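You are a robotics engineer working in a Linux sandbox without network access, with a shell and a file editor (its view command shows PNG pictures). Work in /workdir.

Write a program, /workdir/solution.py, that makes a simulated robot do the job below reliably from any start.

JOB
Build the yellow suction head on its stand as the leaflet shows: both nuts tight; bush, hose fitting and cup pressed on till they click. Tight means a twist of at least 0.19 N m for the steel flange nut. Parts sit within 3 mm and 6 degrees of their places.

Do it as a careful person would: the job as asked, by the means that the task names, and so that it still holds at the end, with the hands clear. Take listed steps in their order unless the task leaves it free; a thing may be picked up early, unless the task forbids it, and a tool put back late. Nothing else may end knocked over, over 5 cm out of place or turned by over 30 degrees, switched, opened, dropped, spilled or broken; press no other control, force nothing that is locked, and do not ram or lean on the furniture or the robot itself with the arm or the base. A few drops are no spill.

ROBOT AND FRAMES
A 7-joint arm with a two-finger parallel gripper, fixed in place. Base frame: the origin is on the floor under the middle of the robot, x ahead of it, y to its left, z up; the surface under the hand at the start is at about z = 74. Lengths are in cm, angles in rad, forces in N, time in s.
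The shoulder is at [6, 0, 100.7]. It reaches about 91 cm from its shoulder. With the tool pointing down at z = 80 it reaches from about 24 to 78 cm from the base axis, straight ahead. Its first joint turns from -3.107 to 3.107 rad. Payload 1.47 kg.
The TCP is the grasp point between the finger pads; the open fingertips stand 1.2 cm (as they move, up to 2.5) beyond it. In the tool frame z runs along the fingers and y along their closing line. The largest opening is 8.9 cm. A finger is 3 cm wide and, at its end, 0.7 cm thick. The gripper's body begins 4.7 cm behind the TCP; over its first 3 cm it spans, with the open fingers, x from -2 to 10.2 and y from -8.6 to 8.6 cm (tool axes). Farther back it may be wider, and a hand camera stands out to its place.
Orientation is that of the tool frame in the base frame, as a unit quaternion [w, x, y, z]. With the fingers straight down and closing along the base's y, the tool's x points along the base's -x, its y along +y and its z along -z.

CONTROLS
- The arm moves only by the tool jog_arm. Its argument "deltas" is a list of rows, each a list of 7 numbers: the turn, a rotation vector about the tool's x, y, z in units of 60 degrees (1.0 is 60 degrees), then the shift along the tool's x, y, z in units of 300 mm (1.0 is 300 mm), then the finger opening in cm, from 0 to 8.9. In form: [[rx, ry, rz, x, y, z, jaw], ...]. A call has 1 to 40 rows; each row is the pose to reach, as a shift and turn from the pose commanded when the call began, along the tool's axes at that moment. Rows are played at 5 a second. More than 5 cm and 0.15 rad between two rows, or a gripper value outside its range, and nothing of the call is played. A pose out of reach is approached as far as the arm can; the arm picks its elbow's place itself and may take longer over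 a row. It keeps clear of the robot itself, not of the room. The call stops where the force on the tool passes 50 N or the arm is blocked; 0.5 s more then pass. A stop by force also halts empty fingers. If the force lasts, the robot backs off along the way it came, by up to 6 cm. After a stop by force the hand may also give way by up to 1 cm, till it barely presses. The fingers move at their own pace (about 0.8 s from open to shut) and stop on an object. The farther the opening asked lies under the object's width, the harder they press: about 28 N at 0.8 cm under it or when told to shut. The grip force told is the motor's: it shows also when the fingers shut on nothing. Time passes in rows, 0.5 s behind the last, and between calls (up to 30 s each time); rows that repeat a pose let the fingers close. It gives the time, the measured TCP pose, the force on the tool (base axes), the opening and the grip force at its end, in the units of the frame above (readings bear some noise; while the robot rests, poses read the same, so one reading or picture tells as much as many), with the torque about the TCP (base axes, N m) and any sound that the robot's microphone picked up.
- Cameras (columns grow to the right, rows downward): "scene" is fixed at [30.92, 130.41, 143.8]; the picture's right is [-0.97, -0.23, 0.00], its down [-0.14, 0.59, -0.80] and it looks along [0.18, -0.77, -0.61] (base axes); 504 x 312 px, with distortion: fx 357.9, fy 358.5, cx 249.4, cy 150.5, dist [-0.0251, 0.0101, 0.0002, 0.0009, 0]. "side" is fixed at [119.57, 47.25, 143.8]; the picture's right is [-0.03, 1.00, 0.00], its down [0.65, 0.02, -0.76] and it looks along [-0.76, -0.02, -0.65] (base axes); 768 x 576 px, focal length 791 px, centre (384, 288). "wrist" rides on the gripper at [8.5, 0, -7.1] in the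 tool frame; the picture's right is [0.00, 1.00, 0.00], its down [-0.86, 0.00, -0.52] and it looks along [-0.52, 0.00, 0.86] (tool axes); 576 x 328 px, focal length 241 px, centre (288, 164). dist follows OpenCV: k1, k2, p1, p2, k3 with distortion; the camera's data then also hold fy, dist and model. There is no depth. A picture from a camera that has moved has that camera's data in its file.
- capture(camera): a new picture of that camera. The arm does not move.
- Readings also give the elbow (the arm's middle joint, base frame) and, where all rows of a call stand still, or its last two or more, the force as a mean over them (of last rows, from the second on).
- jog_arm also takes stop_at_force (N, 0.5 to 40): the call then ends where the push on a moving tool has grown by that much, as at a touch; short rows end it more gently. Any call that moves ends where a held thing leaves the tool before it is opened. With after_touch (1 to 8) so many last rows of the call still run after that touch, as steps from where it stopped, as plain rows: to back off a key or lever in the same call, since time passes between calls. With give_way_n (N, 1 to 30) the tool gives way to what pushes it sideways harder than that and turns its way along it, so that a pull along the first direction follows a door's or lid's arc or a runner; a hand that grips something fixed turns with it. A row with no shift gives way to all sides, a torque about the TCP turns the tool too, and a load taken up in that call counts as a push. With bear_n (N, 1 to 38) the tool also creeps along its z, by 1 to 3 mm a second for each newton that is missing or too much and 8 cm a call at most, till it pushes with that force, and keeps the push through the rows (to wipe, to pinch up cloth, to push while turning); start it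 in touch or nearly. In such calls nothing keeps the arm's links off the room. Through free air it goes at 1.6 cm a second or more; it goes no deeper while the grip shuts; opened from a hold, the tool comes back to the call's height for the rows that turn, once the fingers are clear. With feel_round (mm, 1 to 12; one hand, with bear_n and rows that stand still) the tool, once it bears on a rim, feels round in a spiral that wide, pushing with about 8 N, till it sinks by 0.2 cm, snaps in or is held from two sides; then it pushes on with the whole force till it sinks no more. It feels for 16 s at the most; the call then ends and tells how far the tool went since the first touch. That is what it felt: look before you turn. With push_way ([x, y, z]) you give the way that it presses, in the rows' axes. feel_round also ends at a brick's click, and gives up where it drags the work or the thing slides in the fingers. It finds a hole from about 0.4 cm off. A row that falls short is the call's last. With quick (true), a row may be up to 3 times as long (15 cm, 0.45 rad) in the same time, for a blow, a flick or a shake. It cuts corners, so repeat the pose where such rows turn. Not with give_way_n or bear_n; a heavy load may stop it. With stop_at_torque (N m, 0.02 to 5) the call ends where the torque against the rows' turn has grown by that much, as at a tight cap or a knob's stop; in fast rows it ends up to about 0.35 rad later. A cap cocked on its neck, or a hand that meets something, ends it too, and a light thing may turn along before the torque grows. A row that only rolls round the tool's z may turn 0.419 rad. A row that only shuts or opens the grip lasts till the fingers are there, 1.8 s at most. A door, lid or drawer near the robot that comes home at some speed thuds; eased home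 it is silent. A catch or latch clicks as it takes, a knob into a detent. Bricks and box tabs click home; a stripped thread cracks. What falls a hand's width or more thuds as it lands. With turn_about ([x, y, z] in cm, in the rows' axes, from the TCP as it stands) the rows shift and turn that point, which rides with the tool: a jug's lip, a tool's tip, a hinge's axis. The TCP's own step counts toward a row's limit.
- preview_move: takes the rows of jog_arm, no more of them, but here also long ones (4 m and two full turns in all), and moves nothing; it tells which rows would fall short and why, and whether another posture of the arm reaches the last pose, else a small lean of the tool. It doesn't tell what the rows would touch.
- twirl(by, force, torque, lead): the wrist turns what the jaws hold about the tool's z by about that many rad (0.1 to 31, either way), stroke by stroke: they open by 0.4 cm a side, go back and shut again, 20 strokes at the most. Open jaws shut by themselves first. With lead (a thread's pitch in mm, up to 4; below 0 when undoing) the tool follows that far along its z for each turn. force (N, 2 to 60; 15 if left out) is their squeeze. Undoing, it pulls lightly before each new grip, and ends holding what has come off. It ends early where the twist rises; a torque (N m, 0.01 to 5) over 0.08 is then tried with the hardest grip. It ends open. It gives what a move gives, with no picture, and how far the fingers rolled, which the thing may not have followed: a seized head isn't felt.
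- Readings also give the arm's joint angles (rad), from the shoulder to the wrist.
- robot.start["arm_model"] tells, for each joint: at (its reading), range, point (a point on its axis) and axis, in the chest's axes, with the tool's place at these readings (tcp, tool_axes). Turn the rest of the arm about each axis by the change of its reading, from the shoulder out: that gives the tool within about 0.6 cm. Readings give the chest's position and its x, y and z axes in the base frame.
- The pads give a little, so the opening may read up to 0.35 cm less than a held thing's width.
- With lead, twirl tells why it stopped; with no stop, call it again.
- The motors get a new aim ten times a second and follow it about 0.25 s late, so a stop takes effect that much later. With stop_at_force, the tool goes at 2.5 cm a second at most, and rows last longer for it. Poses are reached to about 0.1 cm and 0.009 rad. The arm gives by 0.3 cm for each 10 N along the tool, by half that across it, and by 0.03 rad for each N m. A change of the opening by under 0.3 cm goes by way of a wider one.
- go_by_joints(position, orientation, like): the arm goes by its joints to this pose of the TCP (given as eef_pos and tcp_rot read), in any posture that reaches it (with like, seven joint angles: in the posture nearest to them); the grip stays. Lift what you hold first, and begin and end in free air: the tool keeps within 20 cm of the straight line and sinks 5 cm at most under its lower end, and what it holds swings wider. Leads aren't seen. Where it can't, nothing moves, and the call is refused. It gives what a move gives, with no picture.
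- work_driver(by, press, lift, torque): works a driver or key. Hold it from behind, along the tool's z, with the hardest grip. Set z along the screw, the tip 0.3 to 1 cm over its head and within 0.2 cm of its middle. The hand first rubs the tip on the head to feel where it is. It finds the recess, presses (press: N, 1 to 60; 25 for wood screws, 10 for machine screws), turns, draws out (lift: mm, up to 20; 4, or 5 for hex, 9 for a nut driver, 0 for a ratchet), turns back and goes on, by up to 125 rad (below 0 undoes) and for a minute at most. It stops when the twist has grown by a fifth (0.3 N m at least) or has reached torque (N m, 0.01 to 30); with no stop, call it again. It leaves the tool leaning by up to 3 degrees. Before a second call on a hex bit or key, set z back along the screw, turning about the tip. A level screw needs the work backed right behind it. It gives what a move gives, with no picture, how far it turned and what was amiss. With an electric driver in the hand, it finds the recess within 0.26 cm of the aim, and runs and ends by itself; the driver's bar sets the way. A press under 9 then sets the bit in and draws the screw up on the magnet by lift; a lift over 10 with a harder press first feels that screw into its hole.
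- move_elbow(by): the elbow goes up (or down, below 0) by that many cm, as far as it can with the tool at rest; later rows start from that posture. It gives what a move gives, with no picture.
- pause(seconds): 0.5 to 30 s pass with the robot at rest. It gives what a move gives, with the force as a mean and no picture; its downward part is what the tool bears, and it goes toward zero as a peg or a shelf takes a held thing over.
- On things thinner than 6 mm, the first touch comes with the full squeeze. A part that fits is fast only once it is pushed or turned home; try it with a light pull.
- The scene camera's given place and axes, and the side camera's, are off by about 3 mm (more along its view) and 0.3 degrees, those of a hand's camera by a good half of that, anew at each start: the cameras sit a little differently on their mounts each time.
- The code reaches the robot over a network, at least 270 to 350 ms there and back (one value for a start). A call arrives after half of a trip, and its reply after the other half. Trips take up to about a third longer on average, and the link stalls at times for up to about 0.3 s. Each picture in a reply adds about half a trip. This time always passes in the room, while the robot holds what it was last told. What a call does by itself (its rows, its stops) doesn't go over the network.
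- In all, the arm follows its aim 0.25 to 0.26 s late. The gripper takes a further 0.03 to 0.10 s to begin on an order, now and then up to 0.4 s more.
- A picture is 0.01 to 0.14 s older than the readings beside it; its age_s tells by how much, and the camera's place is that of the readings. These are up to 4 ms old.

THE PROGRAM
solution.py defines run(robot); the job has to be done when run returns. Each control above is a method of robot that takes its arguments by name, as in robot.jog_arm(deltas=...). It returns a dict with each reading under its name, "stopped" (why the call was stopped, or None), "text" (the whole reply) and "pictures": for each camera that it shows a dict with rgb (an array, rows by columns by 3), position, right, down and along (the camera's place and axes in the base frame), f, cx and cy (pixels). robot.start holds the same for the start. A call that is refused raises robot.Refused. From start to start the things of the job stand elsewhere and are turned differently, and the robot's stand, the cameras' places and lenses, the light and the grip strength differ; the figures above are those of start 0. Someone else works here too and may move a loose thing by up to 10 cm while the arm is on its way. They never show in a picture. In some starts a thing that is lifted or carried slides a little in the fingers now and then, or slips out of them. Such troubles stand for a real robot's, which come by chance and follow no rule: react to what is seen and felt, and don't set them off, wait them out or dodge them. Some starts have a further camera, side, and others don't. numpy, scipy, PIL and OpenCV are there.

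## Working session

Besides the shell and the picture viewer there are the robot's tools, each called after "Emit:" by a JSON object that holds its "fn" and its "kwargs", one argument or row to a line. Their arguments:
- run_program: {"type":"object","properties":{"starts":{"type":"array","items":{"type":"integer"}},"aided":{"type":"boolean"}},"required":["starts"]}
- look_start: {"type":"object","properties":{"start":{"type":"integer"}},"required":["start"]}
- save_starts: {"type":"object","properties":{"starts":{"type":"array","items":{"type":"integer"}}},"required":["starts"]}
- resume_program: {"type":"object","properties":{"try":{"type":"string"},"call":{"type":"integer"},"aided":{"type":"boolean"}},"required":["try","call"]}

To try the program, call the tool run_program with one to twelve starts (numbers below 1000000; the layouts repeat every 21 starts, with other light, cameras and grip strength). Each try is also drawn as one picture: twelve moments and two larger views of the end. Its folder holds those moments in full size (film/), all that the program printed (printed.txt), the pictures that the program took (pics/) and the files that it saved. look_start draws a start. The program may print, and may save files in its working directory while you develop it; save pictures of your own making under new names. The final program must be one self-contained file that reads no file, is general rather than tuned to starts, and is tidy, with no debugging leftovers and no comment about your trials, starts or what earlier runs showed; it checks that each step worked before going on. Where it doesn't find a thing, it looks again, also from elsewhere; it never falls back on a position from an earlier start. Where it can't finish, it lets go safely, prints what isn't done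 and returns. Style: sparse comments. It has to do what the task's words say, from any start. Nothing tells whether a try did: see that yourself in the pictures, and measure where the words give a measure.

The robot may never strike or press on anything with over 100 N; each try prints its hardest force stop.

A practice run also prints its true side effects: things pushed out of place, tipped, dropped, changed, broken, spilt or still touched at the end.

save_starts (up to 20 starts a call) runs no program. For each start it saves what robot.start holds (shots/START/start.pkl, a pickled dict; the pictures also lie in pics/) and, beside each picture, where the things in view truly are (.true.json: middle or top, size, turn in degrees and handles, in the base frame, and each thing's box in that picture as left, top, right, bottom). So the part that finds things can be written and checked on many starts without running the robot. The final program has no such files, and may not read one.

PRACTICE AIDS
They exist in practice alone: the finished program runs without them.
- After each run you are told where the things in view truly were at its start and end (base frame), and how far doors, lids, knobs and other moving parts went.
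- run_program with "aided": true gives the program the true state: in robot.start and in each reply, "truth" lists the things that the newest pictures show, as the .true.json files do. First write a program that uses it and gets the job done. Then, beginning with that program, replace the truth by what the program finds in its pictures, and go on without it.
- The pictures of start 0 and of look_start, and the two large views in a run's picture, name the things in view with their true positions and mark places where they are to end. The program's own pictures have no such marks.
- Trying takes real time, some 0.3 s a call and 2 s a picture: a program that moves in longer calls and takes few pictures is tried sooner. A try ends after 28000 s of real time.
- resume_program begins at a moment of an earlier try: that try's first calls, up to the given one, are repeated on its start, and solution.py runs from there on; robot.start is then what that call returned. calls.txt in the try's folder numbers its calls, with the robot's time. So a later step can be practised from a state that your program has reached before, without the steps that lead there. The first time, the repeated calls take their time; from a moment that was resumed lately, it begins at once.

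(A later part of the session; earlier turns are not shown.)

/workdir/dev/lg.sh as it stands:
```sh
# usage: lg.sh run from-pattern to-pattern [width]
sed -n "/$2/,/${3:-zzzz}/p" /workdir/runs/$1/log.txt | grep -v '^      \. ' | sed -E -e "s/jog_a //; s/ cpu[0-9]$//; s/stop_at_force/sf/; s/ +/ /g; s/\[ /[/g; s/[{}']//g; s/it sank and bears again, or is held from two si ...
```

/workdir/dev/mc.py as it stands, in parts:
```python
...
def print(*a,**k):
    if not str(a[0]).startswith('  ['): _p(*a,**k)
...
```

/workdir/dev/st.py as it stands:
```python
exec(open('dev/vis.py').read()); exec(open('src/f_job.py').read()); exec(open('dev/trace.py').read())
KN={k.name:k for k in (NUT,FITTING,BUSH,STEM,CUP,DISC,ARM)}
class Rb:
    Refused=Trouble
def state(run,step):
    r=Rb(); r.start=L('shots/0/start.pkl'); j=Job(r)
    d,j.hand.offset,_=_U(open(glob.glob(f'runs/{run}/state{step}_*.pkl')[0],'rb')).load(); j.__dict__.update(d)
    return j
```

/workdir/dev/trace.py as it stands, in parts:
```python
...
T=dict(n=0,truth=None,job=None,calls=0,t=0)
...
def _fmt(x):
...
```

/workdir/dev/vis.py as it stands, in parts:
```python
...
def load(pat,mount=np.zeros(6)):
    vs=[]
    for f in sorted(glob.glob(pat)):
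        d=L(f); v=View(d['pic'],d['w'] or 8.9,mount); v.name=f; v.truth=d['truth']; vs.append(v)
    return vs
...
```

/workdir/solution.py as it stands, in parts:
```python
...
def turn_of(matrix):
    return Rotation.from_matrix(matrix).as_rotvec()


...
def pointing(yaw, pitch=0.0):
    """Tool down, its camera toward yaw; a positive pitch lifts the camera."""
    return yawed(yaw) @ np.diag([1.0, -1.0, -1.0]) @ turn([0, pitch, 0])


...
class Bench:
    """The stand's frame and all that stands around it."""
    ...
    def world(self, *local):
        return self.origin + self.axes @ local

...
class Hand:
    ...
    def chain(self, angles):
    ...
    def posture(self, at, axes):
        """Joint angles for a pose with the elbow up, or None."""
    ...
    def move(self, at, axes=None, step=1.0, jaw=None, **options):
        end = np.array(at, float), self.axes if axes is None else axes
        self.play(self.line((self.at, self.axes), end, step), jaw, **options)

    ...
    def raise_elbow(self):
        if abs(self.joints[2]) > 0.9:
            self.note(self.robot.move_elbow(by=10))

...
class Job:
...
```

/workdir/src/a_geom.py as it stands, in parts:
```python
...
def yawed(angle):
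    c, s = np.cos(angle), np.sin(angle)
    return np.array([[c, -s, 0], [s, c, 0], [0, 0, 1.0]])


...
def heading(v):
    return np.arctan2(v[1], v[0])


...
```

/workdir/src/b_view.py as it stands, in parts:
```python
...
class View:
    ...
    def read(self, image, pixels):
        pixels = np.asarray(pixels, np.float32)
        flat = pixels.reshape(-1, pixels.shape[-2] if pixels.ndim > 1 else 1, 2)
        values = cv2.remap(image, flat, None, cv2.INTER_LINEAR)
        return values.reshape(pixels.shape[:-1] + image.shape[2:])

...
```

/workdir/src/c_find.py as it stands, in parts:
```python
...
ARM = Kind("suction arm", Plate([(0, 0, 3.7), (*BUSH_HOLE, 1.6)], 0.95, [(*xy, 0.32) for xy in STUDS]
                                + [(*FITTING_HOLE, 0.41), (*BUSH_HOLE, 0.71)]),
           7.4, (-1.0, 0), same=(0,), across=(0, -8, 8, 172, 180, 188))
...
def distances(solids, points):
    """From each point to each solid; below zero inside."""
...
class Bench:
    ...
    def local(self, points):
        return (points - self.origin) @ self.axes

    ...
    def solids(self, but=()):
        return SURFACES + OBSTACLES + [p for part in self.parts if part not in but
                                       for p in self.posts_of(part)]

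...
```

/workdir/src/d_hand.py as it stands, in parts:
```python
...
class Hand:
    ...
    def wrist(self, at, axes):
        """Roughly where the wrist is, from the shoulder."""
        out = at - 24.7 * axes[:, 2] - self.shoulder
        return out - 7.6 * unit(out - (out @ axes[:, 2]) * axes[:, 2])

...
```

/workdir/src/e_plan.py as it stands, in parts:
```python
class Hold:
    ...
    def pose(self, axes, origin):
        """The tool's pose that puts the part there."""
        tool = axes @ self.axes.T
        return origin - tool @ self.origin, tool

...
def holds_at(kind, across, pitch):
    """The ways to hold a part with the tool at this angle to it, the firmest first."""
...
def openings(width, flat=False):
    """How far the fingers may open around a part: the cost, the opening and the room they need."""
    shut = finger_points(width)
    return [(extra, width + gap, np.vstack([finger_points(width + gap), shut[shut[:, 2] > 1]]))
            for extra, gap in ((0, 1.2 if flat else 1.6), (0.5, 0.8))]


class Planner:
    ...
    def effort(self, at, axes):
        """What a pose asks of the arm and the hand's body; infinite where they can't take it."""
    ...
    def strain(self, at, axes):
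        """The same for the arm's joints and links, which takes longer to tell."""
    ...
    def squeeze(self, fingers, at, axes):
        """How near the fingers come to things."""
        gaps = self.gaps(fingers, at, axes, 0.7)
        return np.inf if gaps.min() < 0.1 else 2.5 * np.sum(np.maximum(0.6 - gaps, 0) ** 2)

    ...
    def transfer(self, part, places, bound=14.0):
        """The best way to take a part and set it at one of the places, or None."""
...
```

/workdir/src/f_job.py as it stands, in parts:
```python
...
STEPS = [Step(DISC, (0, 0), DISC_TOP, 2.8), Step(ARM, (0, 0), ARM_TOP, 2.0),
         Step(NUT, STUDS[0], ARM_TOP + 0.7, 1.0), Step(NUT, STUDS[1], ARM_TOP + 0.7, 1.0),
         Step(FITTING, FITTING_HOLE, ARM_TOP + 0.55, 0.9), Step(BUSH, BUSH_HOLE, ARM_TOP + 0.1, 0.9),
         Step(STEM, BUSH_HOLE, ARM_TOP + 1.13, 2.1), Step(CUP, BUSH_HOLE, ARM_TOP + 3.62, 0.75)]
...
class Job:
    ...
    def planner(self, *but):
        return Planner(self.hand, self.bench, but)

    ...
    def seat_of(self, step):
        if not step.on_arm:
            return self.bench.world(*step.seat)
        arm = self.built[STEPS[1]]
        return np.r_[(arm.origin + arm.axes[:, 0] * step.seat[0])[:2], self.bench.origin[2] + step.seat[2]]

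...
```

```bash
cd /workdir && cat dev/stage.py; ls runs | tail -8; sh dev/lg.sh 024_start15 "take_stock" zzzz 200 | head -70
```

```text
_b2=Job.build
def _b3(j,step):
    if step is STEPS[1]:
        rng=np.random.default_rng(int(j.bench.origin.sum()*1e4)); kinds=[NUT,FITTING,BUSH,STEM,CUP]; rng.shuffle(kinds)
        spots=[(rng.uniform(10.5,12),rng.uniform(-1,1),BASE_TOP,None),(rng.uniform(5.5,6.5),rng.uniform(-2.8,-1.5),BASE_TOP,None),(rng.uniform(0,12),-4.9,0,-1),(rng.uniform(14,24),7.9,TABLE,1)]
        for kind,(x,y,z,wall) in zip(kinds,spots):
            try:
                part,views=j.find(kind); plan=None
                for tilt in ([90,78,65] if wall or kind is STEM or rng.random()<.5 else [])+[0]:
                    t=min(kind.rests,key=lambda r:abs(r-np.radians(tilt))); yy=y+(wall or 0)*(kind.shape.radius+rng.uniform(.7,1))
                    fr=[j.bench.axes@tilted(a,t)@yawed(s) for a in ((0,np.pi) if wall and tilt else np.arange(0,6.2,.5)) for s in (0,np.pi)]
                    plan=j.planner(part).transfer(part,[(f,j.bench.world(x,yy,z+kind.shape.drop(f[:,2])+air),4*air) for f in fr for air in (0,.3,.6,1)],20)
                    if plan: break
                if plan: j.take(part,views,plan); j.set_down(*plan.end,plan.open_at_end); print('STAGED',_fmt(j.hints[0])); j.hints.pop(0)
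            except Trouble as t: print('stage',t); j.recover()
    _b2(j,step)
Job.build=_b3
LIM=16
021_start17
021_start2
022_start11
023_start11
024_start15
024_start23
024_start38
024_start7
 [24 51s] take_stock <disc [23.3 -7.18 0.82] t0 m0.75 e[0.05 -0.01 -0.08] tt0> < arm [-12.01 -7.21 1.78] t0 m0.72 e[0.09 -0.04 -0.12] tt0> <ting [8.49 9.41 0.66] t0 m0.70 e[0.01 -0.11 -0.04] tt0> <bus
 [26] sf: 2 at[10.34 0.1 3.74] F[0.1 0. 0.7] w0.02 row 17: touch 
 [27] bear_n: 3 at[10.35 0.13 3.73] F[-1.54 -0.34 3.31] w0.02 
 [28 96s] touch_base [0. 0. -0.07]
 [34 109s] inspect [<disc [23.31 -7.19 0.78] t0 m0.77 e[0.06 -0.02 -0.12] tt0> v14]
 [34 109s] transfer <plan rho0 o[0. 0. 1.38] take lean0 tw13 8.0 put lean0 tw-27 8.0 end[0. 0. 5.8] t0>
 [40 132s] take w6.81 o[-0.04 0. 1.43] q[-0.01 0.3 -0.04 2.19 0.01 0.65 -0.23]
 [42 136s] fit_held v16 <disc [0.01 -0.2 10.26] t0 m0.66 e[0.13 -0. -0.04] tt0> d[0. -0. -0.07] a0.4 m0 0.46
 [50] sf: 3 at[0.02 -0.01 8.95] F[0.8 0.4 -0.3] w6.81 row 15: touch 
 [51] sf: 6 at[0.01 -0.01 7.22] F[-0.3 0.4 0.9] w6.81 row 22: touch 
 [59 172s] on_seat v19 <disc [0.03 -0.08 5.81] t0 m0.56 e[0.01 -0.04 -0.09] tt0> off[0.03 -0.08 0.01] arm 
flange disc: done
 [65 187s] inspect [< cup [8.83 -8.99 1.1 ] t0 m0.47 e[0.04 -0.06 -0.1 ] tt0> v22]
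 [65 187s] transfer <plan rho23 o[-0.56 0. 2.7 ] take lean23 tw1 4.1 put lean56 tw106 4.1 end[10.52 0.06 2.25] t78>
 [73 207s] take w2.47 o[-0.56 0. 2.73] q[0.03 0.27 0.15 2.15 -0.05 1.11 0.03]
 [75 213s] fit_held v24 < cup [10.65 0.02 4.01] t79 m0.34 e[-0. -0.08 -0.49] tt78> d[-0.41 -0.02 0.14] a1.4 m0 -0.05
 [83] sf: 2 at[12.24 -0.52 4.27] F[0.7 -0.8 1. ] w2.47 row 15: touch 
STAGED < cup [10.52 0.06 2.25] t78 m1.00 e[-0.06 0.06 -2.25] tt78>
 [92] move_  at[-4.86 -8.24 7.37] F[0.9 0. -0.2] w3.98 [-0.15, -0.302, 0.737, 2.754, 0.367, 0.637, 2.079]
 [92 247s] inspect [< nut [-5.48 -10.77 0.7 ] t0 m0.52 e[0.07 -0.1 -0.1 ] tt0> v27]
 [92 247s] transfer <plan rho68 o[1.13 0. 2.47] take lean68 tw-106 4.0 put lean23 tw146 4.0 end[5.73 -1.91 2.37] t90>
 [101 268s] take w2.41 o[1.18 0. 2.44] q[-0.26 0.24 0.04 2.64 1.05 1.29 0.25]
 [104 281s] fit_held v29 < nut [5.82 -1.85 4.97] t78 m0.40 e[0.06 0.03 0.47] tt90> d[0.1 -0. -0.5] a11.7 m0 0.02
 [108] sf: 4 at[7.69 -0.87 4.14] F[0.3 1. -0.1] w2.41 row 1: touch 
 [109] sf: 2 at[7.68 -0.86 4.14] F[-0.1 -0.1 0.3] w2.41 row 3: touch 
STAGED < nut [5.73 -1.91 2.37] t90 m1.00 e[-0.04 0.04 -2.13] tt90>
 [117 309s] inspect [<ting [8.5 9.4 0.65] t0 m0.69 e[0.01 -0.12 -0.05] tt0> v32]
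 [117 309s] transfer 
 [117 309s] transfer 
 [117 309s] transfer 
 [117 309s] transfer <plan rho0 o[0. 0. 2.43] take lean0 tw-2 3.2 put lean0 tw-54 3.2 end[11.16 -6.47 1.45] t0>
 [123 331s] take w1.56 o[-0.06 0. 2.46] q[0.49 0.42 -0.12 1.98 0.07 0.75 -0.01]
 [125 335s] fit_held v34 <ting [11.21 -6.47 3.49] t0 m0.49 e[0.01 -0.05 -0.11] tt1> d[0.01 -0. 0. ] a0.1 m0 0.49
 [133] sf: 2 at[11.27 -6.36 3.9 ] F[0.7 0.1 1.5] w1.56 row 10: touch 
STAGED <ting [11.16 -6.47 1.45] t0 m1.00 e[-0.02 -0.02 -2.15] tt1>
 [141 366s] inspect [<bush [14.8 -9. 1. ] t0 m0.59 e[0.06 -0.08 -0.1 ] tt0> v37]
 [141 366s] transfer <plan rho90 o[1.05 0. 2.38] take lean90 tw-126 3.9 put lean0 tw126 3.9 end[21.74 9.93 0.3 ] t90>
 [151 396s] take w2.25 o[1.03 0. 2.34] q[-0.23 0.69 -0.41 2.44 1.66 1.82 0.07]
 [154 410s] fit_held v39 <bush [21.74 9.96 2.42] t90 m0.64 e[0.07 -0.08 -0.07] tt90> d[-0.14 0. -0. ] a0.2 m0 0.15
 [160] sf: 2 at[22.79 9.89 2.76] F[0.3 0.2 -0.6] w2.25 row 9: touch 
STAGED <bush [21.74 9.93 0.3 ] t90 m1.00 e[0.05 -0.1 -2.2 ] tt90>
 [168 442s] inspect [< arm [-12. -7.21 1.81] t0 m0.66 e[0.09 -0.05 -0.09] tt0> v42]
 [168 442s] transfer 
 [168 442s] transfer 
 [168 442s] transfer 
no way to take the suction arm
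 [175 459s] on_seat v45 < arm [-0.03 -0.08 7.92] t2 m0.16> NONE arm 
 [181 475s] inspect [< arm [-11.99 -7.22 1.81] t0 m0.65 e[0.09 -0.06 -0.09] tt0> v48]
 [181 475s] transfer 
 [181 475s] transfer 
 [181 475s] transfer 
no way to take the suction arm
 [188 492s] on_seat v51 < arm [-0.01 -0.1 7.86] t3 m0.15> NONE arm 
 [195] move_  at[-11.7 -7.05 9.25] F[-0.7 0.3 0.4] w4.05 out of reach, approached as far as the arm can: row 1 [0.072, -0.347, 0.716, 2.716, 0.36, 0.73, 0.89]
 [195 510s] inspect [< arm [-11.98 -7.21 1.8 ] t0 m0.66 e[0.1 -0.06 -0.09] tt0> v54]
 [195 510s] transfer 
 [195 510s] transfer 
 [195 510s] transfer 
no way to take the suction arm
 [202 527s] on_seat v57 < arm [-0.03 -0.07 7.93] t3 m0.16> NONE arm 
 [209] move_  at[-11.52 -6.95 9.41] F[-0.4 0.6 0.2] w4.05 out of reach, approached as far as the arm can: row 1 [0.253, -0.305, 0.517, 2.714, 0.253, 0.717, 0.967]
 [209 546s] inspect [< arm [-11.99 -7.22 1.79] t0 m0.66 e[0.09 -0.06 -0.11] tt0> v60]
 [209 546s] transfer 
 [209 546s] transfer 
 [209 546s] transfer 
no way to take the suction arm
 [216 562s] on_seat v63 < arm [-0.02 -0.09 7.91] t4 m0.16> NONE arm 
 [223] move_  at[-11.55 -7.14 9.39] F[-0.3 0. -0.2] w4.05 out of reach, approached as far as the arm can: row 1 [0.302, -0.302, 0.466, 2.717, 0.229, 0.717, 0.986]
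 [223 580s] inspect [< arm [-11.99 -7.2 1.79] t0 m0.65 e[0.1 -0.05 -0.11] tt0> v66]
 [223 580s] transfer 
```

```bash
cd /workdir && cat > /tmp/t1.py <<'E'
exec(open('dev/st.py').read())
j=state('024_start15',1)
for p in j.bench.parts: print(_fmt(p))
arm=[p for p in j.bench.parts if p.kind is ARM][0]
step=STEPS[1]; seats=[(j.bench.axes@yawed(s),j.seat_of(step),0) for s in ARM.same]
print(j.bench.origin, np.degrees(j.bench.yaw))
print('all',j.planner(arm).transfer(arm,seats))
for p in j.bench.parts:
    if p is not arm: print(p.kind.name, j.planner(arm,p).transfer(arm,seats))
pl=j.planner(arm)
for pitch in np.radians(np.arange(-30,31,6)):
  for across in ARM.across:
    holds=holds_at(ARM,across,pitch)
    if not holds: continue
    h=holds[0]; hands=openings(ARM.width,True)
    a=h.pose(arm.axes,arm.origin); b=h.pose(*seats[0][:2])
    print(round(np.degrees(pitch)),round(np.degrees(across)),len(holds),[round(float(x),2) for x in (pl.effort(*a),pl.squeeze(hands[1][2],*a),pl.strain(*a),pl.effort(*b),pl.squeeze(hands[1][2],*b),pl.strain(*b))], np.linalg.norm(j.hand.wrist(*a)).round(1))
E
python3 /tmp/t1.py 2>&1 | tail -90
```

```text
<stem [19.69  7.1   2.15] t0 m0.53>
< nut [13.31 11.19 -0.06] t1 m0.52>
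<disc [ 0.03 -0.08  5.81] t0 m0.56>
< cup [10.52  0.06  2.25] t78 m1.00>
< nut [ 5.73 -1.91  2.37] t90 m1.00>
<ting [11.16 -6.47  1.45] t0 m1.00>
<bush [21.74  9.93  0.3 ] t90 m1.00>
[42.75 19.05 74.7 ] 315.0134373026286
  [0 0s] transfer  cpu0
all None
  [0 0s] transfer  cpu0
cup stem None
  [0 0s] transfer  cpu0
flange nut None
  [0 0s] transfer  cpu0
flange disc None
  [0 0s] transfer  cpu0
suction cup None
  [0 0s] transfer  cpu0
flange nut None
  [0 0s] transfer  cpu0
hose fitting None
  [0 0s] transfer  cpu0
guide bush None
-30 0 49 [0.54, inf, inf, 0.22, 0.7, 0.08] 38.6
-30 -8 49 [0.41, inf, 0.0, 0.23, 0.69, 0.1] 38.5
-30 8 49 [inf, inf, inf, 0.2, 0.7, 0.06] 38.5
-30 172 49 [inf, inf, inf, 0.29, 0.69, 0.17] 14.2
-30 180 49 [inf, inf, inf, 0.31, 0.7, 0.21] 14.2
-30 188 49 [inf, inf, inf, 0.34, 0.7, 0.25] 14.3
-24 0 49 [0.49, inf, 0.0, 0.17, 0.6, 0.06] 35.8
-24 -8 49 [0.42, inf, 0.0, 0.18, 0.59, 0.08] 35.8
-24 8 49 [inf, inf, 0.0, 0.15, 0.61, 0.05] 35.7
-24 172 49 [inf, inf, inf, 0.24, 0.61, 0.12] 15.5
-24 180 49 [inf, inf, inf, 0.26, 0.61, 0.15] 15.4
-24 188 49 [inf, inf, inf, 0.29, 0.62, 0.17] 15.5
-18 0 49 [0.45, inf, 0.0, 0.13, 0.49, 0.04] 33.0
-18 -8 49 [0.44, inf, 0.0, 0.15, 0.48, 0.05] 33.0
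-18 8 49 [inf, inf, 0.0, 0.11, 0.5, 0.03] 33.0
-18 172 49 [inf, inf, inf, 0.2, 0.49, 0.08] 17.3
-18 180 49 [inf, inf, inf, 0.22, 0.5, 0.09] 17.2
-18 188 49 [inf, inf, inf, 0.25, 0.5, 0.1] 17.3
-12 0 49 [0.43, inf, 0.0, 0.1, 0.4, 0.02] 30.2
-12 -8 49 [0.48, inf, 0.0, 0.12, 0.39, 0.03] 30.2
-12 8 49 [inf, inf, 0.0, 0.08, 0.4, 0.02] 30.2
-12 172 49 [inf, inf, inf, 0.17, 0.39, 0.04] 19.5
-12 180 49 [inf, inf, inf, 0.2, 0.4, 0.04] 19.5
-12 188 49 [inf, inf, 0.34, 0.22, 0.41, 0.04] 19.5
-6 0 49 [0.53, inf, 0.0, 0.08, 0.37, 0.01] 27.4
-6 -8 49 [0.43, inf, 0.0, 0.1, 0.36, 0.01] 27.4
-6 8 49 [inf, inf, 0.0, 0.07, 0.37, 0.01] 27.4
-6 172 49 [inf, inf, inf, 0.16, 0.36, 0.01] 22.0
-6 180 49 [inf, inf, inf, 0.18, 0.37, 0.01] 22.0
-6 188 49 [inf, inf, inf, 0.21, 0.38, 0.01] 22.0
0 0 21 [0.95, inf, 0.0, 0.08, 0.37, 0.0] 24.7
0 -8 21 [0.88, inf, 0.0, 0.1, 0.36, 0.0] 24.7
0 8 21 [inf, inf, 0.0, 0.06, 0.38, 0.0] 24.7
0 172 21 [inf, inf, inf, 0.15, 0.36, 0.0] 24.7
0 180 21 [inf, inf, inf, 0.18, 0.37, 0.0] 24.7
0 188 21 [inf, inf, inf, 0.2, 0.38, 0.0] 24.7
6 0 49 [inf, inf, 0.08, 0.09, 0.37, 0.01] 22.0
6 -8 49 [inf, inf, 0.08, 0.1, 0.36, 0.01] 22.0
6 8 49 [inf, inf, 0.08, 0.07, 0.38, 0.01] 22.0
6 172 49 [inf, inf, inf, 0.16, 0.36, 0.01] 27.4
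6 180 49 [inf, inf, inf, 0.18, 0.37, 0.01] 27.4
6 188 49 [inf, inf, inf, 0.21, 0.37, 0.01] 27.4
12 0 49 [inf, inf, 0.34, 0.1, 0.4, 0.04] 19.5
12 -8 49 [inf, inf, 0.34, 0.12, 0.39, 0.04] 19.5
12 8 49 [inf, inf, 0.34, 0.09, 0.41, 0.04] 19.5
12 172 49 [inf, inf, inf, 0.17, 0.39, 0.03] 30.2
12 180 49 [inf, inf, inf, 0.2, 0.4, 0.02] 30.2
12 188 49 [inf, inf, inf, 0.23, 0.4, 0.02] 30.2
18 0 49 [inf, inf, 0.63, 0.13, 0.5, 0.09] 17.2
18 -8 49 [inf, inf, 0.62, 0.15, 0.49, 0.08] 17.3
18 8 49 [inf, inf, 0.62, 0.11, 0.5, 0.1] 17.3
18 172 49 [inf, inf, inf, 0.2, 0.48, 0.05] 33.0
18 180 49 [inf, inf, inf, 0.23, 0.49, 0.04] 33.0
18 188 49 [inf, inf, inf, 0.25, 0.5, 0.03] 33.0
24 0 49 [inf, inf, inf, 0.17, 0.61, 0.15] 15.4
24 -8 49 [inf, inf, inf, 0.19, 0.61, 0.12] 15.5
24 8 49 [inf, inf, inf, 0.15, 0.62, 0.17] 15.5
24 172 49 [inf, inf, inf, 0.24, 0.59, 0.08] 35.8
24 180 49 [inf, inf, inf, 0.27, 0.6, 0.06] 35.8
24 188 49 [inf, inf, inf, 0.29, 0.61, 0.05] 35.7
30 0 49 [inf, inf, inf, 0.22, 0.7, 0.21] 14.2
30 -8 49 [inf, inf, inf, 0.24, 0.69, 0.17] 14.2
30 8 49 [inf, inf, inf, 0.2, 0.7, 0.25] 14.3
30 172 49 [inf, inf, inf, 0.29, 0.69, 0.1] 38.5
30 180 49 [inf, inf, inf, 0.32, 0.7, 0.08] 38.6
30 188 49 [inf, inf, inf, 0.34, 0.7, 0.06] 38.5
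```

```bash
cd /workdir && cat > /tmp/t1.py <<'E'
exec(open('dev/st.py').read())
j=state('024_start15',1)
arm=[p for p in j.bench.parts if p.kind is ARM][0]
print(_fmt(arm), np.degrees(heading(j.bench.axes.T@arm.axes[:,0])))
pl=j.planner(arm)
for pitch in np.radians([-24,-12,0]):
  for across in ARM.across[:3]:
    holds=holds_at(ARM,across,pitch)
    hands=openings(ARM.width,True)
    for h in holds[:1]+holds[20:21]:
      a=h.pose(arm.axes,arm.origin)
      for hd in hands:
        cloud=j.bench.local(hd[2]@a[1].T+a[0]); D=distances(pl.solids,cloud); k=D.min(0).argmin(); i=D[:,k].argmin()
        print(round(np.degrees(pitch)),round(np.degrees(across)),h.origin,hd[1],round(D.min(),2),pl.solids[k],cloud[i], round(pl.effort(*a),2))
E
python3 /tmp/t1.py 2>&1 | tail -90; python3 - <<'E'
import json
L=json.load(open('/workdir/dev/layouts.json')); print(type(L)); 
k=list(L)[0] if isinstance(L,dict) else 0; print(str(L[k])[:1500])
E
```

```text
< arm [-12.01  -7.21   1.78] t0 m0.72> 90.00792804469745
-24 0 [-0.2   0.    0.65] 8.6 -2.34 [-39.     2.45  21.     8.55   0.    -9.    10.  ] [-20.9   -3.76   7.31] 0.49
-24 0 [-0.2   0.    0.65] 8.200000000000001 -2.27 [-39.     2.45  21.     8.55   0.    -9.    10.  ] [-20.7   -3.82   7.17] 0.49
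-24 0 [0.7 0.  0.3] 8.6 -1.87 [-39.     1.88  21.     9.12   0.    -9.     8.  ] [-20.9   -5.27   6.13] 0.49
-24 0 [0.7 0.  0.3] 8.200000000000001 -1.91 [-39.     1.88  21.     9.12   0.    -9.     8.  ] [-20.7   -5.33   5.99] 0.49
-24 -8 [-0.2   0.    0.65] 8.6 -2.41 [-39.     2.45  21.     8.55   0.    -9.    10.  ] [-20.41  -3.1    6.08] 0.42
-24 -8 [-0.2   0.    0.65] 8.200000000000001 -2.23 [-39.     2.45  21.     8.55   0.    -9.    10.  ] [-20.23  -3.19   5.94] 0.42
-24 -8 [0.7 0.  0.3] 8.6 -2.47 [-39.     2.45  21.     8.55   0.    -9.    10.  ] [-20.47  -3.51   7.36] 0.52
-24 -8 [0.7 0.  0.3] 8.200000000000001 -2.28 [-39.     2.45  21.     8.55   0.    -9.    10.  ] [-20.28  -3.6    7.22] 0.52
-24 8 [-0.2   0.    0.65] 8.6 -2.05 [-39.     1.88  21.     9.12   0.    -9.     8.  ] [-20.05  -4.61   5.89] inf
-24 8 [-0.2   0.    0.65] 8.200000000000001 -1.87 [-39.     2.45  21.     8.55   0.    -9.    10.  ] [-19.9   -4.22   6.71] inf
-24 8 [0.7 0.  0.3] 8.6 -1.68 [-39.     1.88  21.     9.12   0.    -9.     8.  ] [-19.91  -5.57   5.94] inf
-24 8 [0.7 0.  0.3] 8.200000000000001 -1.65 [-39.     1.88  21.     9.12   0.    -9.     8.  ] [-19.7  -5.6   5.8] inf
-12 0 [-0.1   0.    0.62] 8.6 -1.61 [-39.     1.88  21.     9.12   0.    -9.     8.  ] [-19.61  -4.77   5.53] 0.43
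-12 0 [-0.1   0.    0.62] 8.200000000000001 -1.57 [-39.     1.88  21.     9.12   0.    -9.     8.  ] [-20.7   -5.4    6.43] 0.43
-12 0 [0.8  0.   0.27] 8.6 -1.6 [-39.     1.88  21.     9.12   0.    -9.     8.  ] [-19.6   -5.51   6.4 ] 0.43
-12 0 [0.8  0.   0.27] 8.200000000000001 -1.41 [-39.     1.88  21.     9.12   0.    -9.     8.  ] [-19.41  -5.76   5.23] 0.43
-12 -8 [-0.1   0.    0.62] 8.6 -2.1 [-39.     2.45  21.     8.55   0.    -9.    10.  ] [-20.52  -3.87   7.9 ] 0.48
-12 -8 [-0.1   0.    0.62] 8.200000000000001 -2.17 [-39.     2.45  21.     8.55   0.    -9.    10.  ] [-20.33  -3.93   7.75] 0.48
-12 -8 [0.8  0.   0.27] 8.6 -1.58 [-39.     1.88  21.     9.12   0.    -9.     8.  ] [-20.69  -5.09   6.42] 0.34
-12 -8 [0.8  0.   0.27] 8.200000000000001 -1.73 [-39.     1.88  21.     9.12   0.    -9.     8.  ] [-20.5   -5.15   6.27] 0.34
-12 8 [-0.1   0.    0.62] 8.6 -1.44 [-39.     1.88  21.     9.12   0.    -9.     8.  ] [-19.9   -5.64   6.56] inf
-12 8 [-0.1   0.    0.62] 8.200000000000001 -1.59 [-39.     1.88  21.     9.12   0.    -9.     8.  ] [-19.7   -5.64   6.41] inf
-12 8 [0.8  0.   0.27] 8.6 -0.66 [-39.     1.88  21.     9.12   0.    -9.     8.  ] [-19.77  -6.58   6.4 ] inf
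-12 8 [0.8  0.   0.27] 8.200000000000001 -0.77 [-39.    1.3  21.    9.7   0.   -9.    6. ] [-19.54  -6.8    5.23] inf
0 0 [0.   0.   0.61] 8.6 -1.53 [-39.     1.88  21.     9.12   0.    -9.     8.  ] [-19.6   -5.71   5.94] 0.95
0 0 [0.   0.   0.61] 8.200000000000001 -1.4 [-39.     1.88  21.     9.12   0.    -9.     8.  ] [-19.4   -5.71   5.79] 0.95
0 0 [0.6  0.   1.11] 8.6 -0.93 [-39.     1.88  21.     9.12   0.    -9.     8.  ] [-19.6   -6.31   6.44] 1.07
0 0 [0.6  0.   1.11] 8.200000000000001 -0.93 [-39.     1.88  21.     9.12   0.    -9.     8.  ] [-19.4   -6.31   6.29] 1.07
0 -8 [0.   0.   0.61] 8.6 -1.32 [-39.     1.88  21.     9.12   0.    -9.     8.  ] [-19.32  -4.67   5.94] 0.88
0 -8 [0.   0.   0.61] 8.200000000000001 -1.31 [-39.     1.88  21.     9.12   0.    -9.     8.  ] [-20.52  -5.31   6.69] 0.88
0 -8 [0.6  0.   1.11] 8.6 -1.41 [-39.     1.88  21.     9.12   0.    -9.     8.  ] [-19.41  -5.26   6.44] 1.06
0 -8 [0.6  0.   1.11] 8.200000000000001 -1.21 [-39.     1.88  21.     9.12   0.    -9.     8.  ] [-19.21  -5.29   6.29] 1.06
0 8 [0.   0.   0.61] 8.6 -0.46 [-39.     1.88  21.     9.12   0.    -9.     8.  ] [-19.74  -6.78   6.99] inf
0 8 [0.   0.   0.61] 8.200000000000001 -0.49 [-39.     1.88  21.     9.12   0.    -9.     8.  ] [-19.54  -6.76   6.84] inf
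0 8 [0.6  0.   1.11] 8.6 -0.37 [-39.    1.3  21.    9.7   0.   -9.    6. ] [-18.37  -7.2    5.24] inf
0 8 [0.6  0.   1.11] 8.200000000000001 -0.17 [-39.    1.3  21.    9.7   0.   -9.    6. ] [-18.17  -7.17   5.09] inf
<class 'dict'>
[{'name': 'flange disc', 'centre': [57.6, 22.3, 75.2], 'size': [6.8, 6.8, 0.8], 'yaw': -35.0, 'tilt': 0, 'foot_top_z': [74.8, 75.6], 'box': [225, 107, 244, 119]}, {'name': 'suction arm', 'centre': [36.0, 50.6, 76.1], 'size': [16.8, 7.4, 1.0], 'yaw': 45.0, 'tilt': 0, 'foot_top_z': [75.6, 76.6], 'box': [268, 155, 316, 186]}, {'name': 'cup stem', 'centre': [67.0, 30.9, 76.9], 'size': [1.6, 1.8, 4.3], 'yaw': 95.0, 'tilt': 0, 'foot_top_z': [74.8, 79.1], 'box': [200, 115, 206, 126]}, {'name': 'steel flange nut', 'centre': [41.6, 36.6, 75.5], 'size': [2.4, 2.3, 1.4], 'yaw': 57.0, 'tilt': 0, 'foot_top_z': [74.8, 76.2], 'box': [272, 137, 280, 144]}, {'name': 'steel flange nut', 'centre': [59.3, 43.7, 75.1], 'size': [2.4, 2.3, 1.4], 'yaw': 134.0, 'tilt': 90, 'foot_top_z': [73.5, 76.8], 'box': [213, 147, 221, 156]}, {'name': 'guide bush', 'centre': [47.6, 27.0, 75.8], 'size': [2.3, 2.2, 2.0], 'yaw': 26.0, 'tilt': 0, 'foot_top_z': [74.8, 76.8], 'box': [258, 117, 265, 124]}, {'name': 'hose fitting', 'centre': [65.6, 39.9, 75.4], 'size': [1.6, 1.6, 2.9], 'yaw': -94.0, 'tilt': 0, 'foot_top_z': [74.0, 76.9], 'box': [198, 136, 203, 145]}, {'name': 'suction cup', 'centre': [72.2, 36.0, 75.1], 'size': [2.5, 2.5, 2.2], 'yaw': -57.0, 'tilt': 0, 'foot_top_z': [74.0, 76.2], 'box': [180, 128, 187, 137]}, {'name': 'flange stand', 'centre': [49.4, 40.7, 78.7], 'size': [19.0, 9.6, 7.8], 'yaw': -45.0, 'tilt': 0, 'foot_top_z': [74.8, 82.6], 'box': [221, 126, 281, 170]}]
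```

```bash
cd /workdir && cat dev/vis.py | head -40; python3 - <<'E'
import json,glob,pickle,numpy as np
np.set_printoptions(precision=2,suppress=True,linewidth=160)
for s in range(21):
    out=[]
    for t in (s,s+21):
        fs=glob.glob(f'/workdir/shots/{t}/pics/*scene*.true.json')
        if not fs: continue
        d=json.load(open(fs[0])); d=d if isinstance(d,list) else d.get('things',d)
        a=[x for x in d if x['name']=='flange stand']; b=[x for x in d if x['name']=='suction arm']
        st=pickle.load(open(f'/workdir/shots/{t}/start.pkl','rb'))
        out.append((t,a and a[0]['centre'],a and a[0]['yaw'],b and b[0]['centre'],b and b[0]['yaw'],st['chest position']))
    print(out)
print(np.array(st['arm_model']['range']).T); print(np.array(st['arm_model']['point'])); print(st['arm_model']['at'])
E
```

```text
import glob,json,pickle,sys,time
for f in sorted(glob.glob('src/[a-e]_*.py')): exec(open(f).read())
exec(open('dev/crop.py').read())
np.set_printoptions(precision=3, suppress=True, linewidth=170)
U=unit([1,-1,0]); V=unit([1,1,0])
LAY={int(k):v for k,v in json.load(open('dev/layouts.json')).items()}
def load(pat,mount=np.zeros(6)):
    vs=[]
    for f in sorted(glob.glob(pat)):
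        d=L(f); v=View(d['pic'],d['w'] or 8.9,mount); v.name=f; v.truth=d['truth']; vs.append(v)
    return vs
def over(view,bodies,sc=3,c=None,half=None):
    im=cv2.resize(view.rgb[...,::-1].astype(np.uint8),None,fx=sc,fy=sc,interpolation=cv2.INTER_CUBIC)
    for b in bodies:
        _,px,_,_=view.trace(*b)
        for u,v in (px+0.5)*sc-0.5:
            if abs(u)<1e4 and abs(v)<1e4: cv2.circle(im,(int(u*16),int(v*16)),10,(0,0,255),-1,cv2.LINE_AA,4)
    if c is not None:
        u,v=(view.project(np.array(c,float))+0.5)*sc
        im=cv2.warpAffine(im,np.array([[1,0,round(half*sc-u)],[0,1,round(half*sc-v)]],float),(2*half*sc,2*half*sc))
    return im
def ortho(view,c,z,u0,u1,v0,v1,ppc=20,st=1):
    us=np.arange(u0*ppc,u1*ppc)/ppc; vs=np.arange(v1*ppc,v0*ppc,-1)/ppc
    P=np.array([c[0],c[1],z])+us[None,:,None]*U+vs[:,None,None]*V
    im=view.read(view.rgb,view.project(P))[...,::-1].astype(np.uint8).copy()
    for a in range(u0,u1,st):
        for b in range(v0,v1,st):
            cv2.circle(im,(int((a-u0)*ppc),int((v1-b)*ppc)),2 if a%5==0 and b%5==0 else 1,(255,0,0) if a%5==0 and b%5==0 else (0,0,255),-1)
    return im
NAMES={'steel flange nut':'flange nut','cup stem':'cup stem','guide bush':'guide bush','hose fitting':'hose fitting','suction cup':'suction cup'}
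def calibrated(s):
    yaw,o,m,ps=L(f'dev/cal{s}.pkl'); b=Bench(yaw,o); b.parts=[Part(k,*p) for k,p in zip((DISC,ARM),ps)]
    return load(f'runs/008_start{s}/sv*.pkl',m),b,m
KN={k.name:k for k in (NUT,FITTING,BUSH,STEM,CUP,DISC,ARM)}
def vs(run,*ns):
    out=[]
    for n in ns:
        d=L(glob.glob(f'runs/{run}*/v{n:03d}.pkl')[0]); v=View(d['pic'],d['w'] or 8.9,d['mount']); v.truth=d['truth']; v.d=d; out.append(v)
    return out,(Bench(*d['bench']) if d['bench'] else None)
def tr(v,name): return [t for t in v.truth if t['name'].endswith(name)]
[(0, [49.4, 40.7, 78.7], -45.0, [36.0, 50.6, 76.1], 45.0, [0.02, 0.01, 100.7]), (21, [49.4, 40.7, 78.7], -45.0, [36.0, 50.6, 76.1], 45.0, [-0.0, -0.0, 100.71])]
[(1, [49.4, 40.7, 78.7], -45.0, [36.0, 50.6, 76.1], 45.0, [0.01, 0.0, 100.71]), (22, [], [], [36.0, 50.6, 76.1], 45.0, [0.01, 0.01, 100.7])]
[(2, [42.3, 47.7, 78.7], -45.0, [28.9, 57.6, 76.1], 45.0, [0.01, 0.01, 100.7]), (23, [42.3, 47.7, 78.7], -45.0, [28.9, 57.6, 76.1], 45.0, [-0.02, -0.0, 100.7])]
[(3, [42.3, 54.8, 78.7], -45.0, [28.9, 64.7, 76.1], 45.0, [-0.01, 0.01, 100.68]), (24, [42.3, 54.8, 78.7], -45.0, [28.9, 64.7, 76.1], 45.0, [-0.01, -0.0, 100.7])]
[(4, [], [], [21.8, 57.6, 76.1], 45.0, [0.03, -0.01, 100.7]), (25, [35.3, 47.7, 78.7], -45.0, [21.8, 57.6, 76.1], 45.0, [0.0, 0.02, 100.69])]
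[(5, [45.9, 37.1, 78.7], -45.0, [32.4, 47.0, 76.1], 45.0, [-0.02, -0.01, 100.73]), (26, [45.9, 37.1, 78.7], -45.0, [32.4, 47.0, 76.1], 45.0, [-0.01, 0.0, 100.69])]
[(6, [38.8, 44.2, 78.7], -45.0, [25.4, 54.1, 76.1], 45.0, [0.0, 0.01, 100.7]), (27, [38.8, 44.2, 78.7], -45.0, [25.4, 54.1, 76.1], 45.0, [0.0, -0.0, 100.7])]
[(7, [], [], [21.8, 57.6, 76.1], 45.0, [-0.01, 0.0, 100.69]), (28, [35.3, 47.7, 78.7], -45.0, [21.8, 57.6, 76.1], 45.0, [0.0, 0.02, 100.69])]
[(8, [35.3, 47.7, 78.7], -45.0, [21.8, 57.6, 76.1], 45.0, [-0.01, -0.0, 100.7]), (29, [35.3, 47.7, 78.7], -45.0, [21.8, 57.6, 76.1], 45.0, [0.01, 0.0, 100.7])]
[(9, [45.9, 37.1, 78.7], -45.0, [32.4, 47.0, 76.1], 45.0, [0.01, -0.01, 100.7]), (30, [45.9, 37.1, 78.7], -45.0, [32.4, 47.0, 76.1], 45.0, [0.0, -0.0, 100.7])]
[(10, [], [], [32.4, 54.1, 76.1], 45.0, [0.01, 0.02, 100.72]), (31, [45.9, 44.2, 78.7], -45.0, [32.5, 54.1, 76.1], 45.0, [0.02, 0.01, 100.72])]
[(11, [38.8, 51.3, 78.7], -45.0, [25.4, 61.2, 76.1], 45.0, [-0.01, 0.01, 100.7]), (32, [], [], [25.4, 61.2, 76.1], 45.0, [-0.0, 0.0, 100.7])]
[(12, [], [], [21.8, 57.6, 76.1], 45.0, [0.01, -0.0, 100.69]), (33, [35.3, 47.7, 78.7], -45.0, [21.8, 57.6, 76.1], 45.0, [0.0, -0.01, 100.69])]
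[(13, [], [], [25.4, 61.2, 76.1], 45.0, [0.0, 0.02, 100.68]), (34, [38.8, 51.3, 78.7], -45.0, [25.4, 61.2, 76.1], 45.0, [-0.0, -0.02, 100.68])]
[(14, [49.4, 40.7, 78.7], -45.0, [36.0, 50.6, 76.1], 45.0, [0.0, -0.01, 100.69]), (35, [], [], [36.0, 50.6, 76.1], 45.0, [0.0, -0.0, 100.71])]
[(15, [45.9, 15.9, 78.7], -45.0, [32.4, 25.8, 76.1], 45.0, [-0.0, -0.02, 100.7]), (36, [45.9, 15.9, 78.7], -45.0, [32.4, 25.8, 76.1], 45.0, [0.01, -0.02, 100.69])]
[(16, [42.3, 47.7, 78.7], -45.0, [28.9, 57.6, 76.1], 45.0, [0.01, -0.01, 100.7]), (37, [], [], [28.9, 57.6, 76.1], 45.0, [-0.03, -0.01, 100.69])]
[(17, [45.9, 44.2, 78.7], -45.0, [32.4, 54.1, 76.1], 45.0, [-0.0, -0.01, 100.72]), (38, [45.9, 44.2, 78.7], -45.0, [32.5, 54.1, 76.1], 45.0, [-0.01, 0.0, 100.7])]
[(18, [42.3, 40.7, 78.7], -45.0, [28.9, 50.6, 76.1], 45.0, [0.01, -0.0, 100.68]), (39, [42.3, 40.7, 78.7], -45.0, [28.9, 50.6, 76.1], 45.0, [0.0, 0.0, 100.69])]
[(19, [42.3, 40.7, 78.7], -45.0, [28.9, 50.6, 76.1], 45.0, [0.03, -0.01, 100.69])]
[(20, [35.3, 54.8, 78.7], -45.0, [21.8, 64.7, 76.1], 45.0, [0.01, 0.0, 100.7])]
[[-3.05 -2.02 -3.05 -0.05 -3.05 -1.66 -3.05]
 [ 3.05  2.06  3.05  3.16  3.05  3.11  3.05]]
[[ 6.    0.    0.  ]
 [ 6.    0.    0.  ]
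 [ 4.24 -7.4  28.3 ]
 [ 5.37 -2.46 29.66]
 [13.23 31.77 29.21]
 [13.23 31.77 29.21]
 [14.94 39.17 19.51]]
[1.33745, -0.2625, 0.00785, 2.06874, 0.00209, 1.33553, -1.79734]
```

```bash
cd /workdir && cat src/*.py > solution.py && cat >> solution.py <<'E'

def run(robot):
    np.set_printoptions(precision=2, suppress=True, linewidth=200)
    job=Job(robot); hand=job.hand
    job.bench=b=Bench(np.radians(315),[42.75,19.05,74.7])
    at=b.world(-12,-7.2,12)
    for yaw,sg in ((np.radians(45),1),(np.radians(225+1),-1)):
        if sg<0: break
        hand.move(np.r_[hand.at[:2],105],step=3)
        hand.move(np.r_[at[:2]+[5,3],105],pointing(yaw,0),step=3,jaw=8.2)
        hand.move(at+[5,3,-2],pointing(yaw,0),step=2)
        hand.move(b.world(-7,-8,9),pointing(yaw,0),step=2)
        for p in (0,6,12,18,24):
            for z in (7,4.5):
                tgt=b.world(-8.5,-9,z); ax=pointing(yaw,np.radians(p*sg))
                hand.move(tgt,ax,step=1,stop_at_force=5)
                print(p,z,hand.stopped,hand.at-tgt,np.degrees(turn_of(hand.axes.T@ax)),hand.joints,round(np.linalg.norm(hand.wrist(tgt,ax)),1),hand.chain(hand.joints)[3][3], 'IK',hand.posture(tgt,ax))
        robot.capture(camera='scene')
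        hand.move(b.world(-8.5,-9,12),step=1)
        hand.move(b.world(0,0,16),pointing(yaw,0),step=2); print(hand.stopped,hand.joints)
        hand.raise_elbow(); print(hand.stopped,hand.joints)
E
```

```text
(no output)
```

Emit:
{"fn": "run_program", "kwargs": {
  "starts": [15],
  "aided": true
}}

```text
start 15: the program ran to its end; ended at 36 s after 17 calls; force stops 0; side effects: none; picture: runs/025_start15/film.png
truly, at the start (base frame, cm): flange disc middle [54.1, -2.5, 75.2], turned -35.0 degrees; suction arm middle [32.4, 25.8, 76.1], turned 45.0 degrees; cup stem middle [61.7, 10.2, 76.9], turned 163.0 degrees; steel flange nut middle [31.2, 15.4, 75.5], turned -131.0 degrees; steel flange nut middle [60.0, 17.7, 74.7], turned 46.0 degrees; guide bush middle [46.8, 2.3, 75.8], turned -45.0 degrees; hose fitting middle [55.4, 19.8, 75.4], turned -137.0 degrees; suction cup middle [42.6, 6.5, 75.9], turned -45.0 degrees; flange stand middle [45.9, 15.9, 78.7], turned -45.0 degrees; suction head board middle [45.2, 13.5, 75.5], turned -45.0 degrees; grey spacer middle [67.4, 22.7, 74.8], turned -45.0 degrees; riser block middle [61.0, -10.2, 75.4], turned -43.0 degrees; suction head leaflet middle [15.5, 41.6, 85.1], turned -46.0 degrees
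truly, at the end (base frame, cm): flange disc middle [54.1, -2.5, 75.2], turned -35.0 degrees; suction arm middle [32.4, 25.8, 76.1], turned 45.0 degrees; cup stem middle [61.7, 10.2, 76.9], turned 163.0 degrees; steel flange nut middle [31.2, 15.4, 75.5], turned -131.0 degrees; steel flange nut middle [60.0, 17.7, 74.7], turned 46.0 degrees; guide bush middle [46.8, 2.3, 75.8], turned -45.0 degrees; hose fitting middle [55.4, 19.8, 75.4], turned -137.0 degrees; suction cup middle [42.6, 6.5, 75.9], turned -45.0 degrees; flange stand middle [45.9, 15.9, 78.7], turned -45.0 degrees; suction head board middle [45.2, 13.5, 75.5], turned -45.0 degrees; grey spacer middle [67.4, 22.7, 74.8], turned -45.0 degrees; grey spacer middle [71.6, 26.9, 74.8], turned -45.0 degrees; metal card middle [72.6, 22.0, 74.3], turned -45.0 degrees; metal card middle [72.7, 21.9, 74.0], turned -45.0 degrees; suction head leaflet middle [15.4, 42.7, 85.1], turned -43.0 degrees; riser block middle [61.0, -10.2, 75.4], turned -43.0 degrees
0 7  [-0.09  0.06  0.03] [-0.11 -0.04  0.03] [ 0.86 -0.27 -0.22  2.81 -0.1   0.6  -0.06] 23.8 [  5.    -2.91 130.31] IK [ 0.65 -0.26 -0.    2.81 -0.    0.6  -0.13]
0 4.5  [ 0.13 -0.09  0.03] [-0.11 -0.04 -0.08] [ 0.86 -0.17 -0.23  2.82 -0.08  0.49 -0.08] 23.4 [  6.86  -0.84 130.45] IK [ 0.65 -0.17 -0.    2.82 -0.    0.49 -0.13]
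6 7  [-0.04  0.   -0.06] [ 0.42  0.21 -0.12] [ 0.83 -0.33 -0.21  2.9  -0.13  0.47 -0.04] 21.2 [  3.71  -4.12 130.1 ] IK [ 0.65 -0.32 -0.    2.9   0.03  0.47 -0.16]
6 4.5  [0.04 0.   0.  ] [-0.01  0.04 -0.14] [ 0.85 -0.22 -0.23  2.91 -0.1   0.35 -0.07] 20.7 [  5.92  -1.9  130.41] IK [ 0.66 -0.22 -0.01  2.91  0.04  0.35 -0.17]
12 7  [-0.12  0.11  0.02] [-0.11 -0.09  0.18] [ 0.81 -0.38 -0.22  2.99 -0.12  0.33 -0.07] 18.6 [  2.6   -5.28 129.8 ] IK [ 0.66 -0.37 -0.02  2.98  0.07  0.32 -0.2 ]
12 4.5  [-0.05 -0.07 -0.04] [-0.21 -0.13  0.16] [ 0.84 -0.26 -0.25  3.   -0.1   0.19 -0.1 ] 18.2 [  5.25  -2.77 130.33] IK [ 0.68 -0.25 -0.03  2.99  0.1   0.19 -0.23]
18 7  [ 0.21 -0.06  0.04] [0.22 0.3  0.12] [ 0.78 -0.41 -0.22  3.06 -0.14  0.18 -0.09] 16.1 [  1.97  -5.65 129.65] IK None
18 4.5  [ 0.01  0.03 -0.01] [-0.18  0.12 -0.05] [ 0.85 -0.26 -0.28  3.07 -0.11  0.02 -0.11] 15.9 [  5.33  -2.96 130.32] IK None
24 7  [-0.15  0.06 -0.03] [ 0.15 -0.45 -0.08] [ 0.78 -0.41 -0.23  3.15 -0.13 -0.03 -0.11] 13.9 [  1.88  -5.79 129.61] IK None
24 4.5  [ 0.01 -0.04 -0.03] [-0.12 -0.06 -0.18] [ 0.9  -0.23 -0.37  3.14 -0.15 -0.19 -0.11] 14.0 [  6.4   -2.59 130.36] IK None
 [ 0.84 -0.11 -0.35  2.34 -0.05  0.92 -0.27]
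 [ 0.84 -0.11 -0.35  2.34 -0.05  0.92 -0.27]
```

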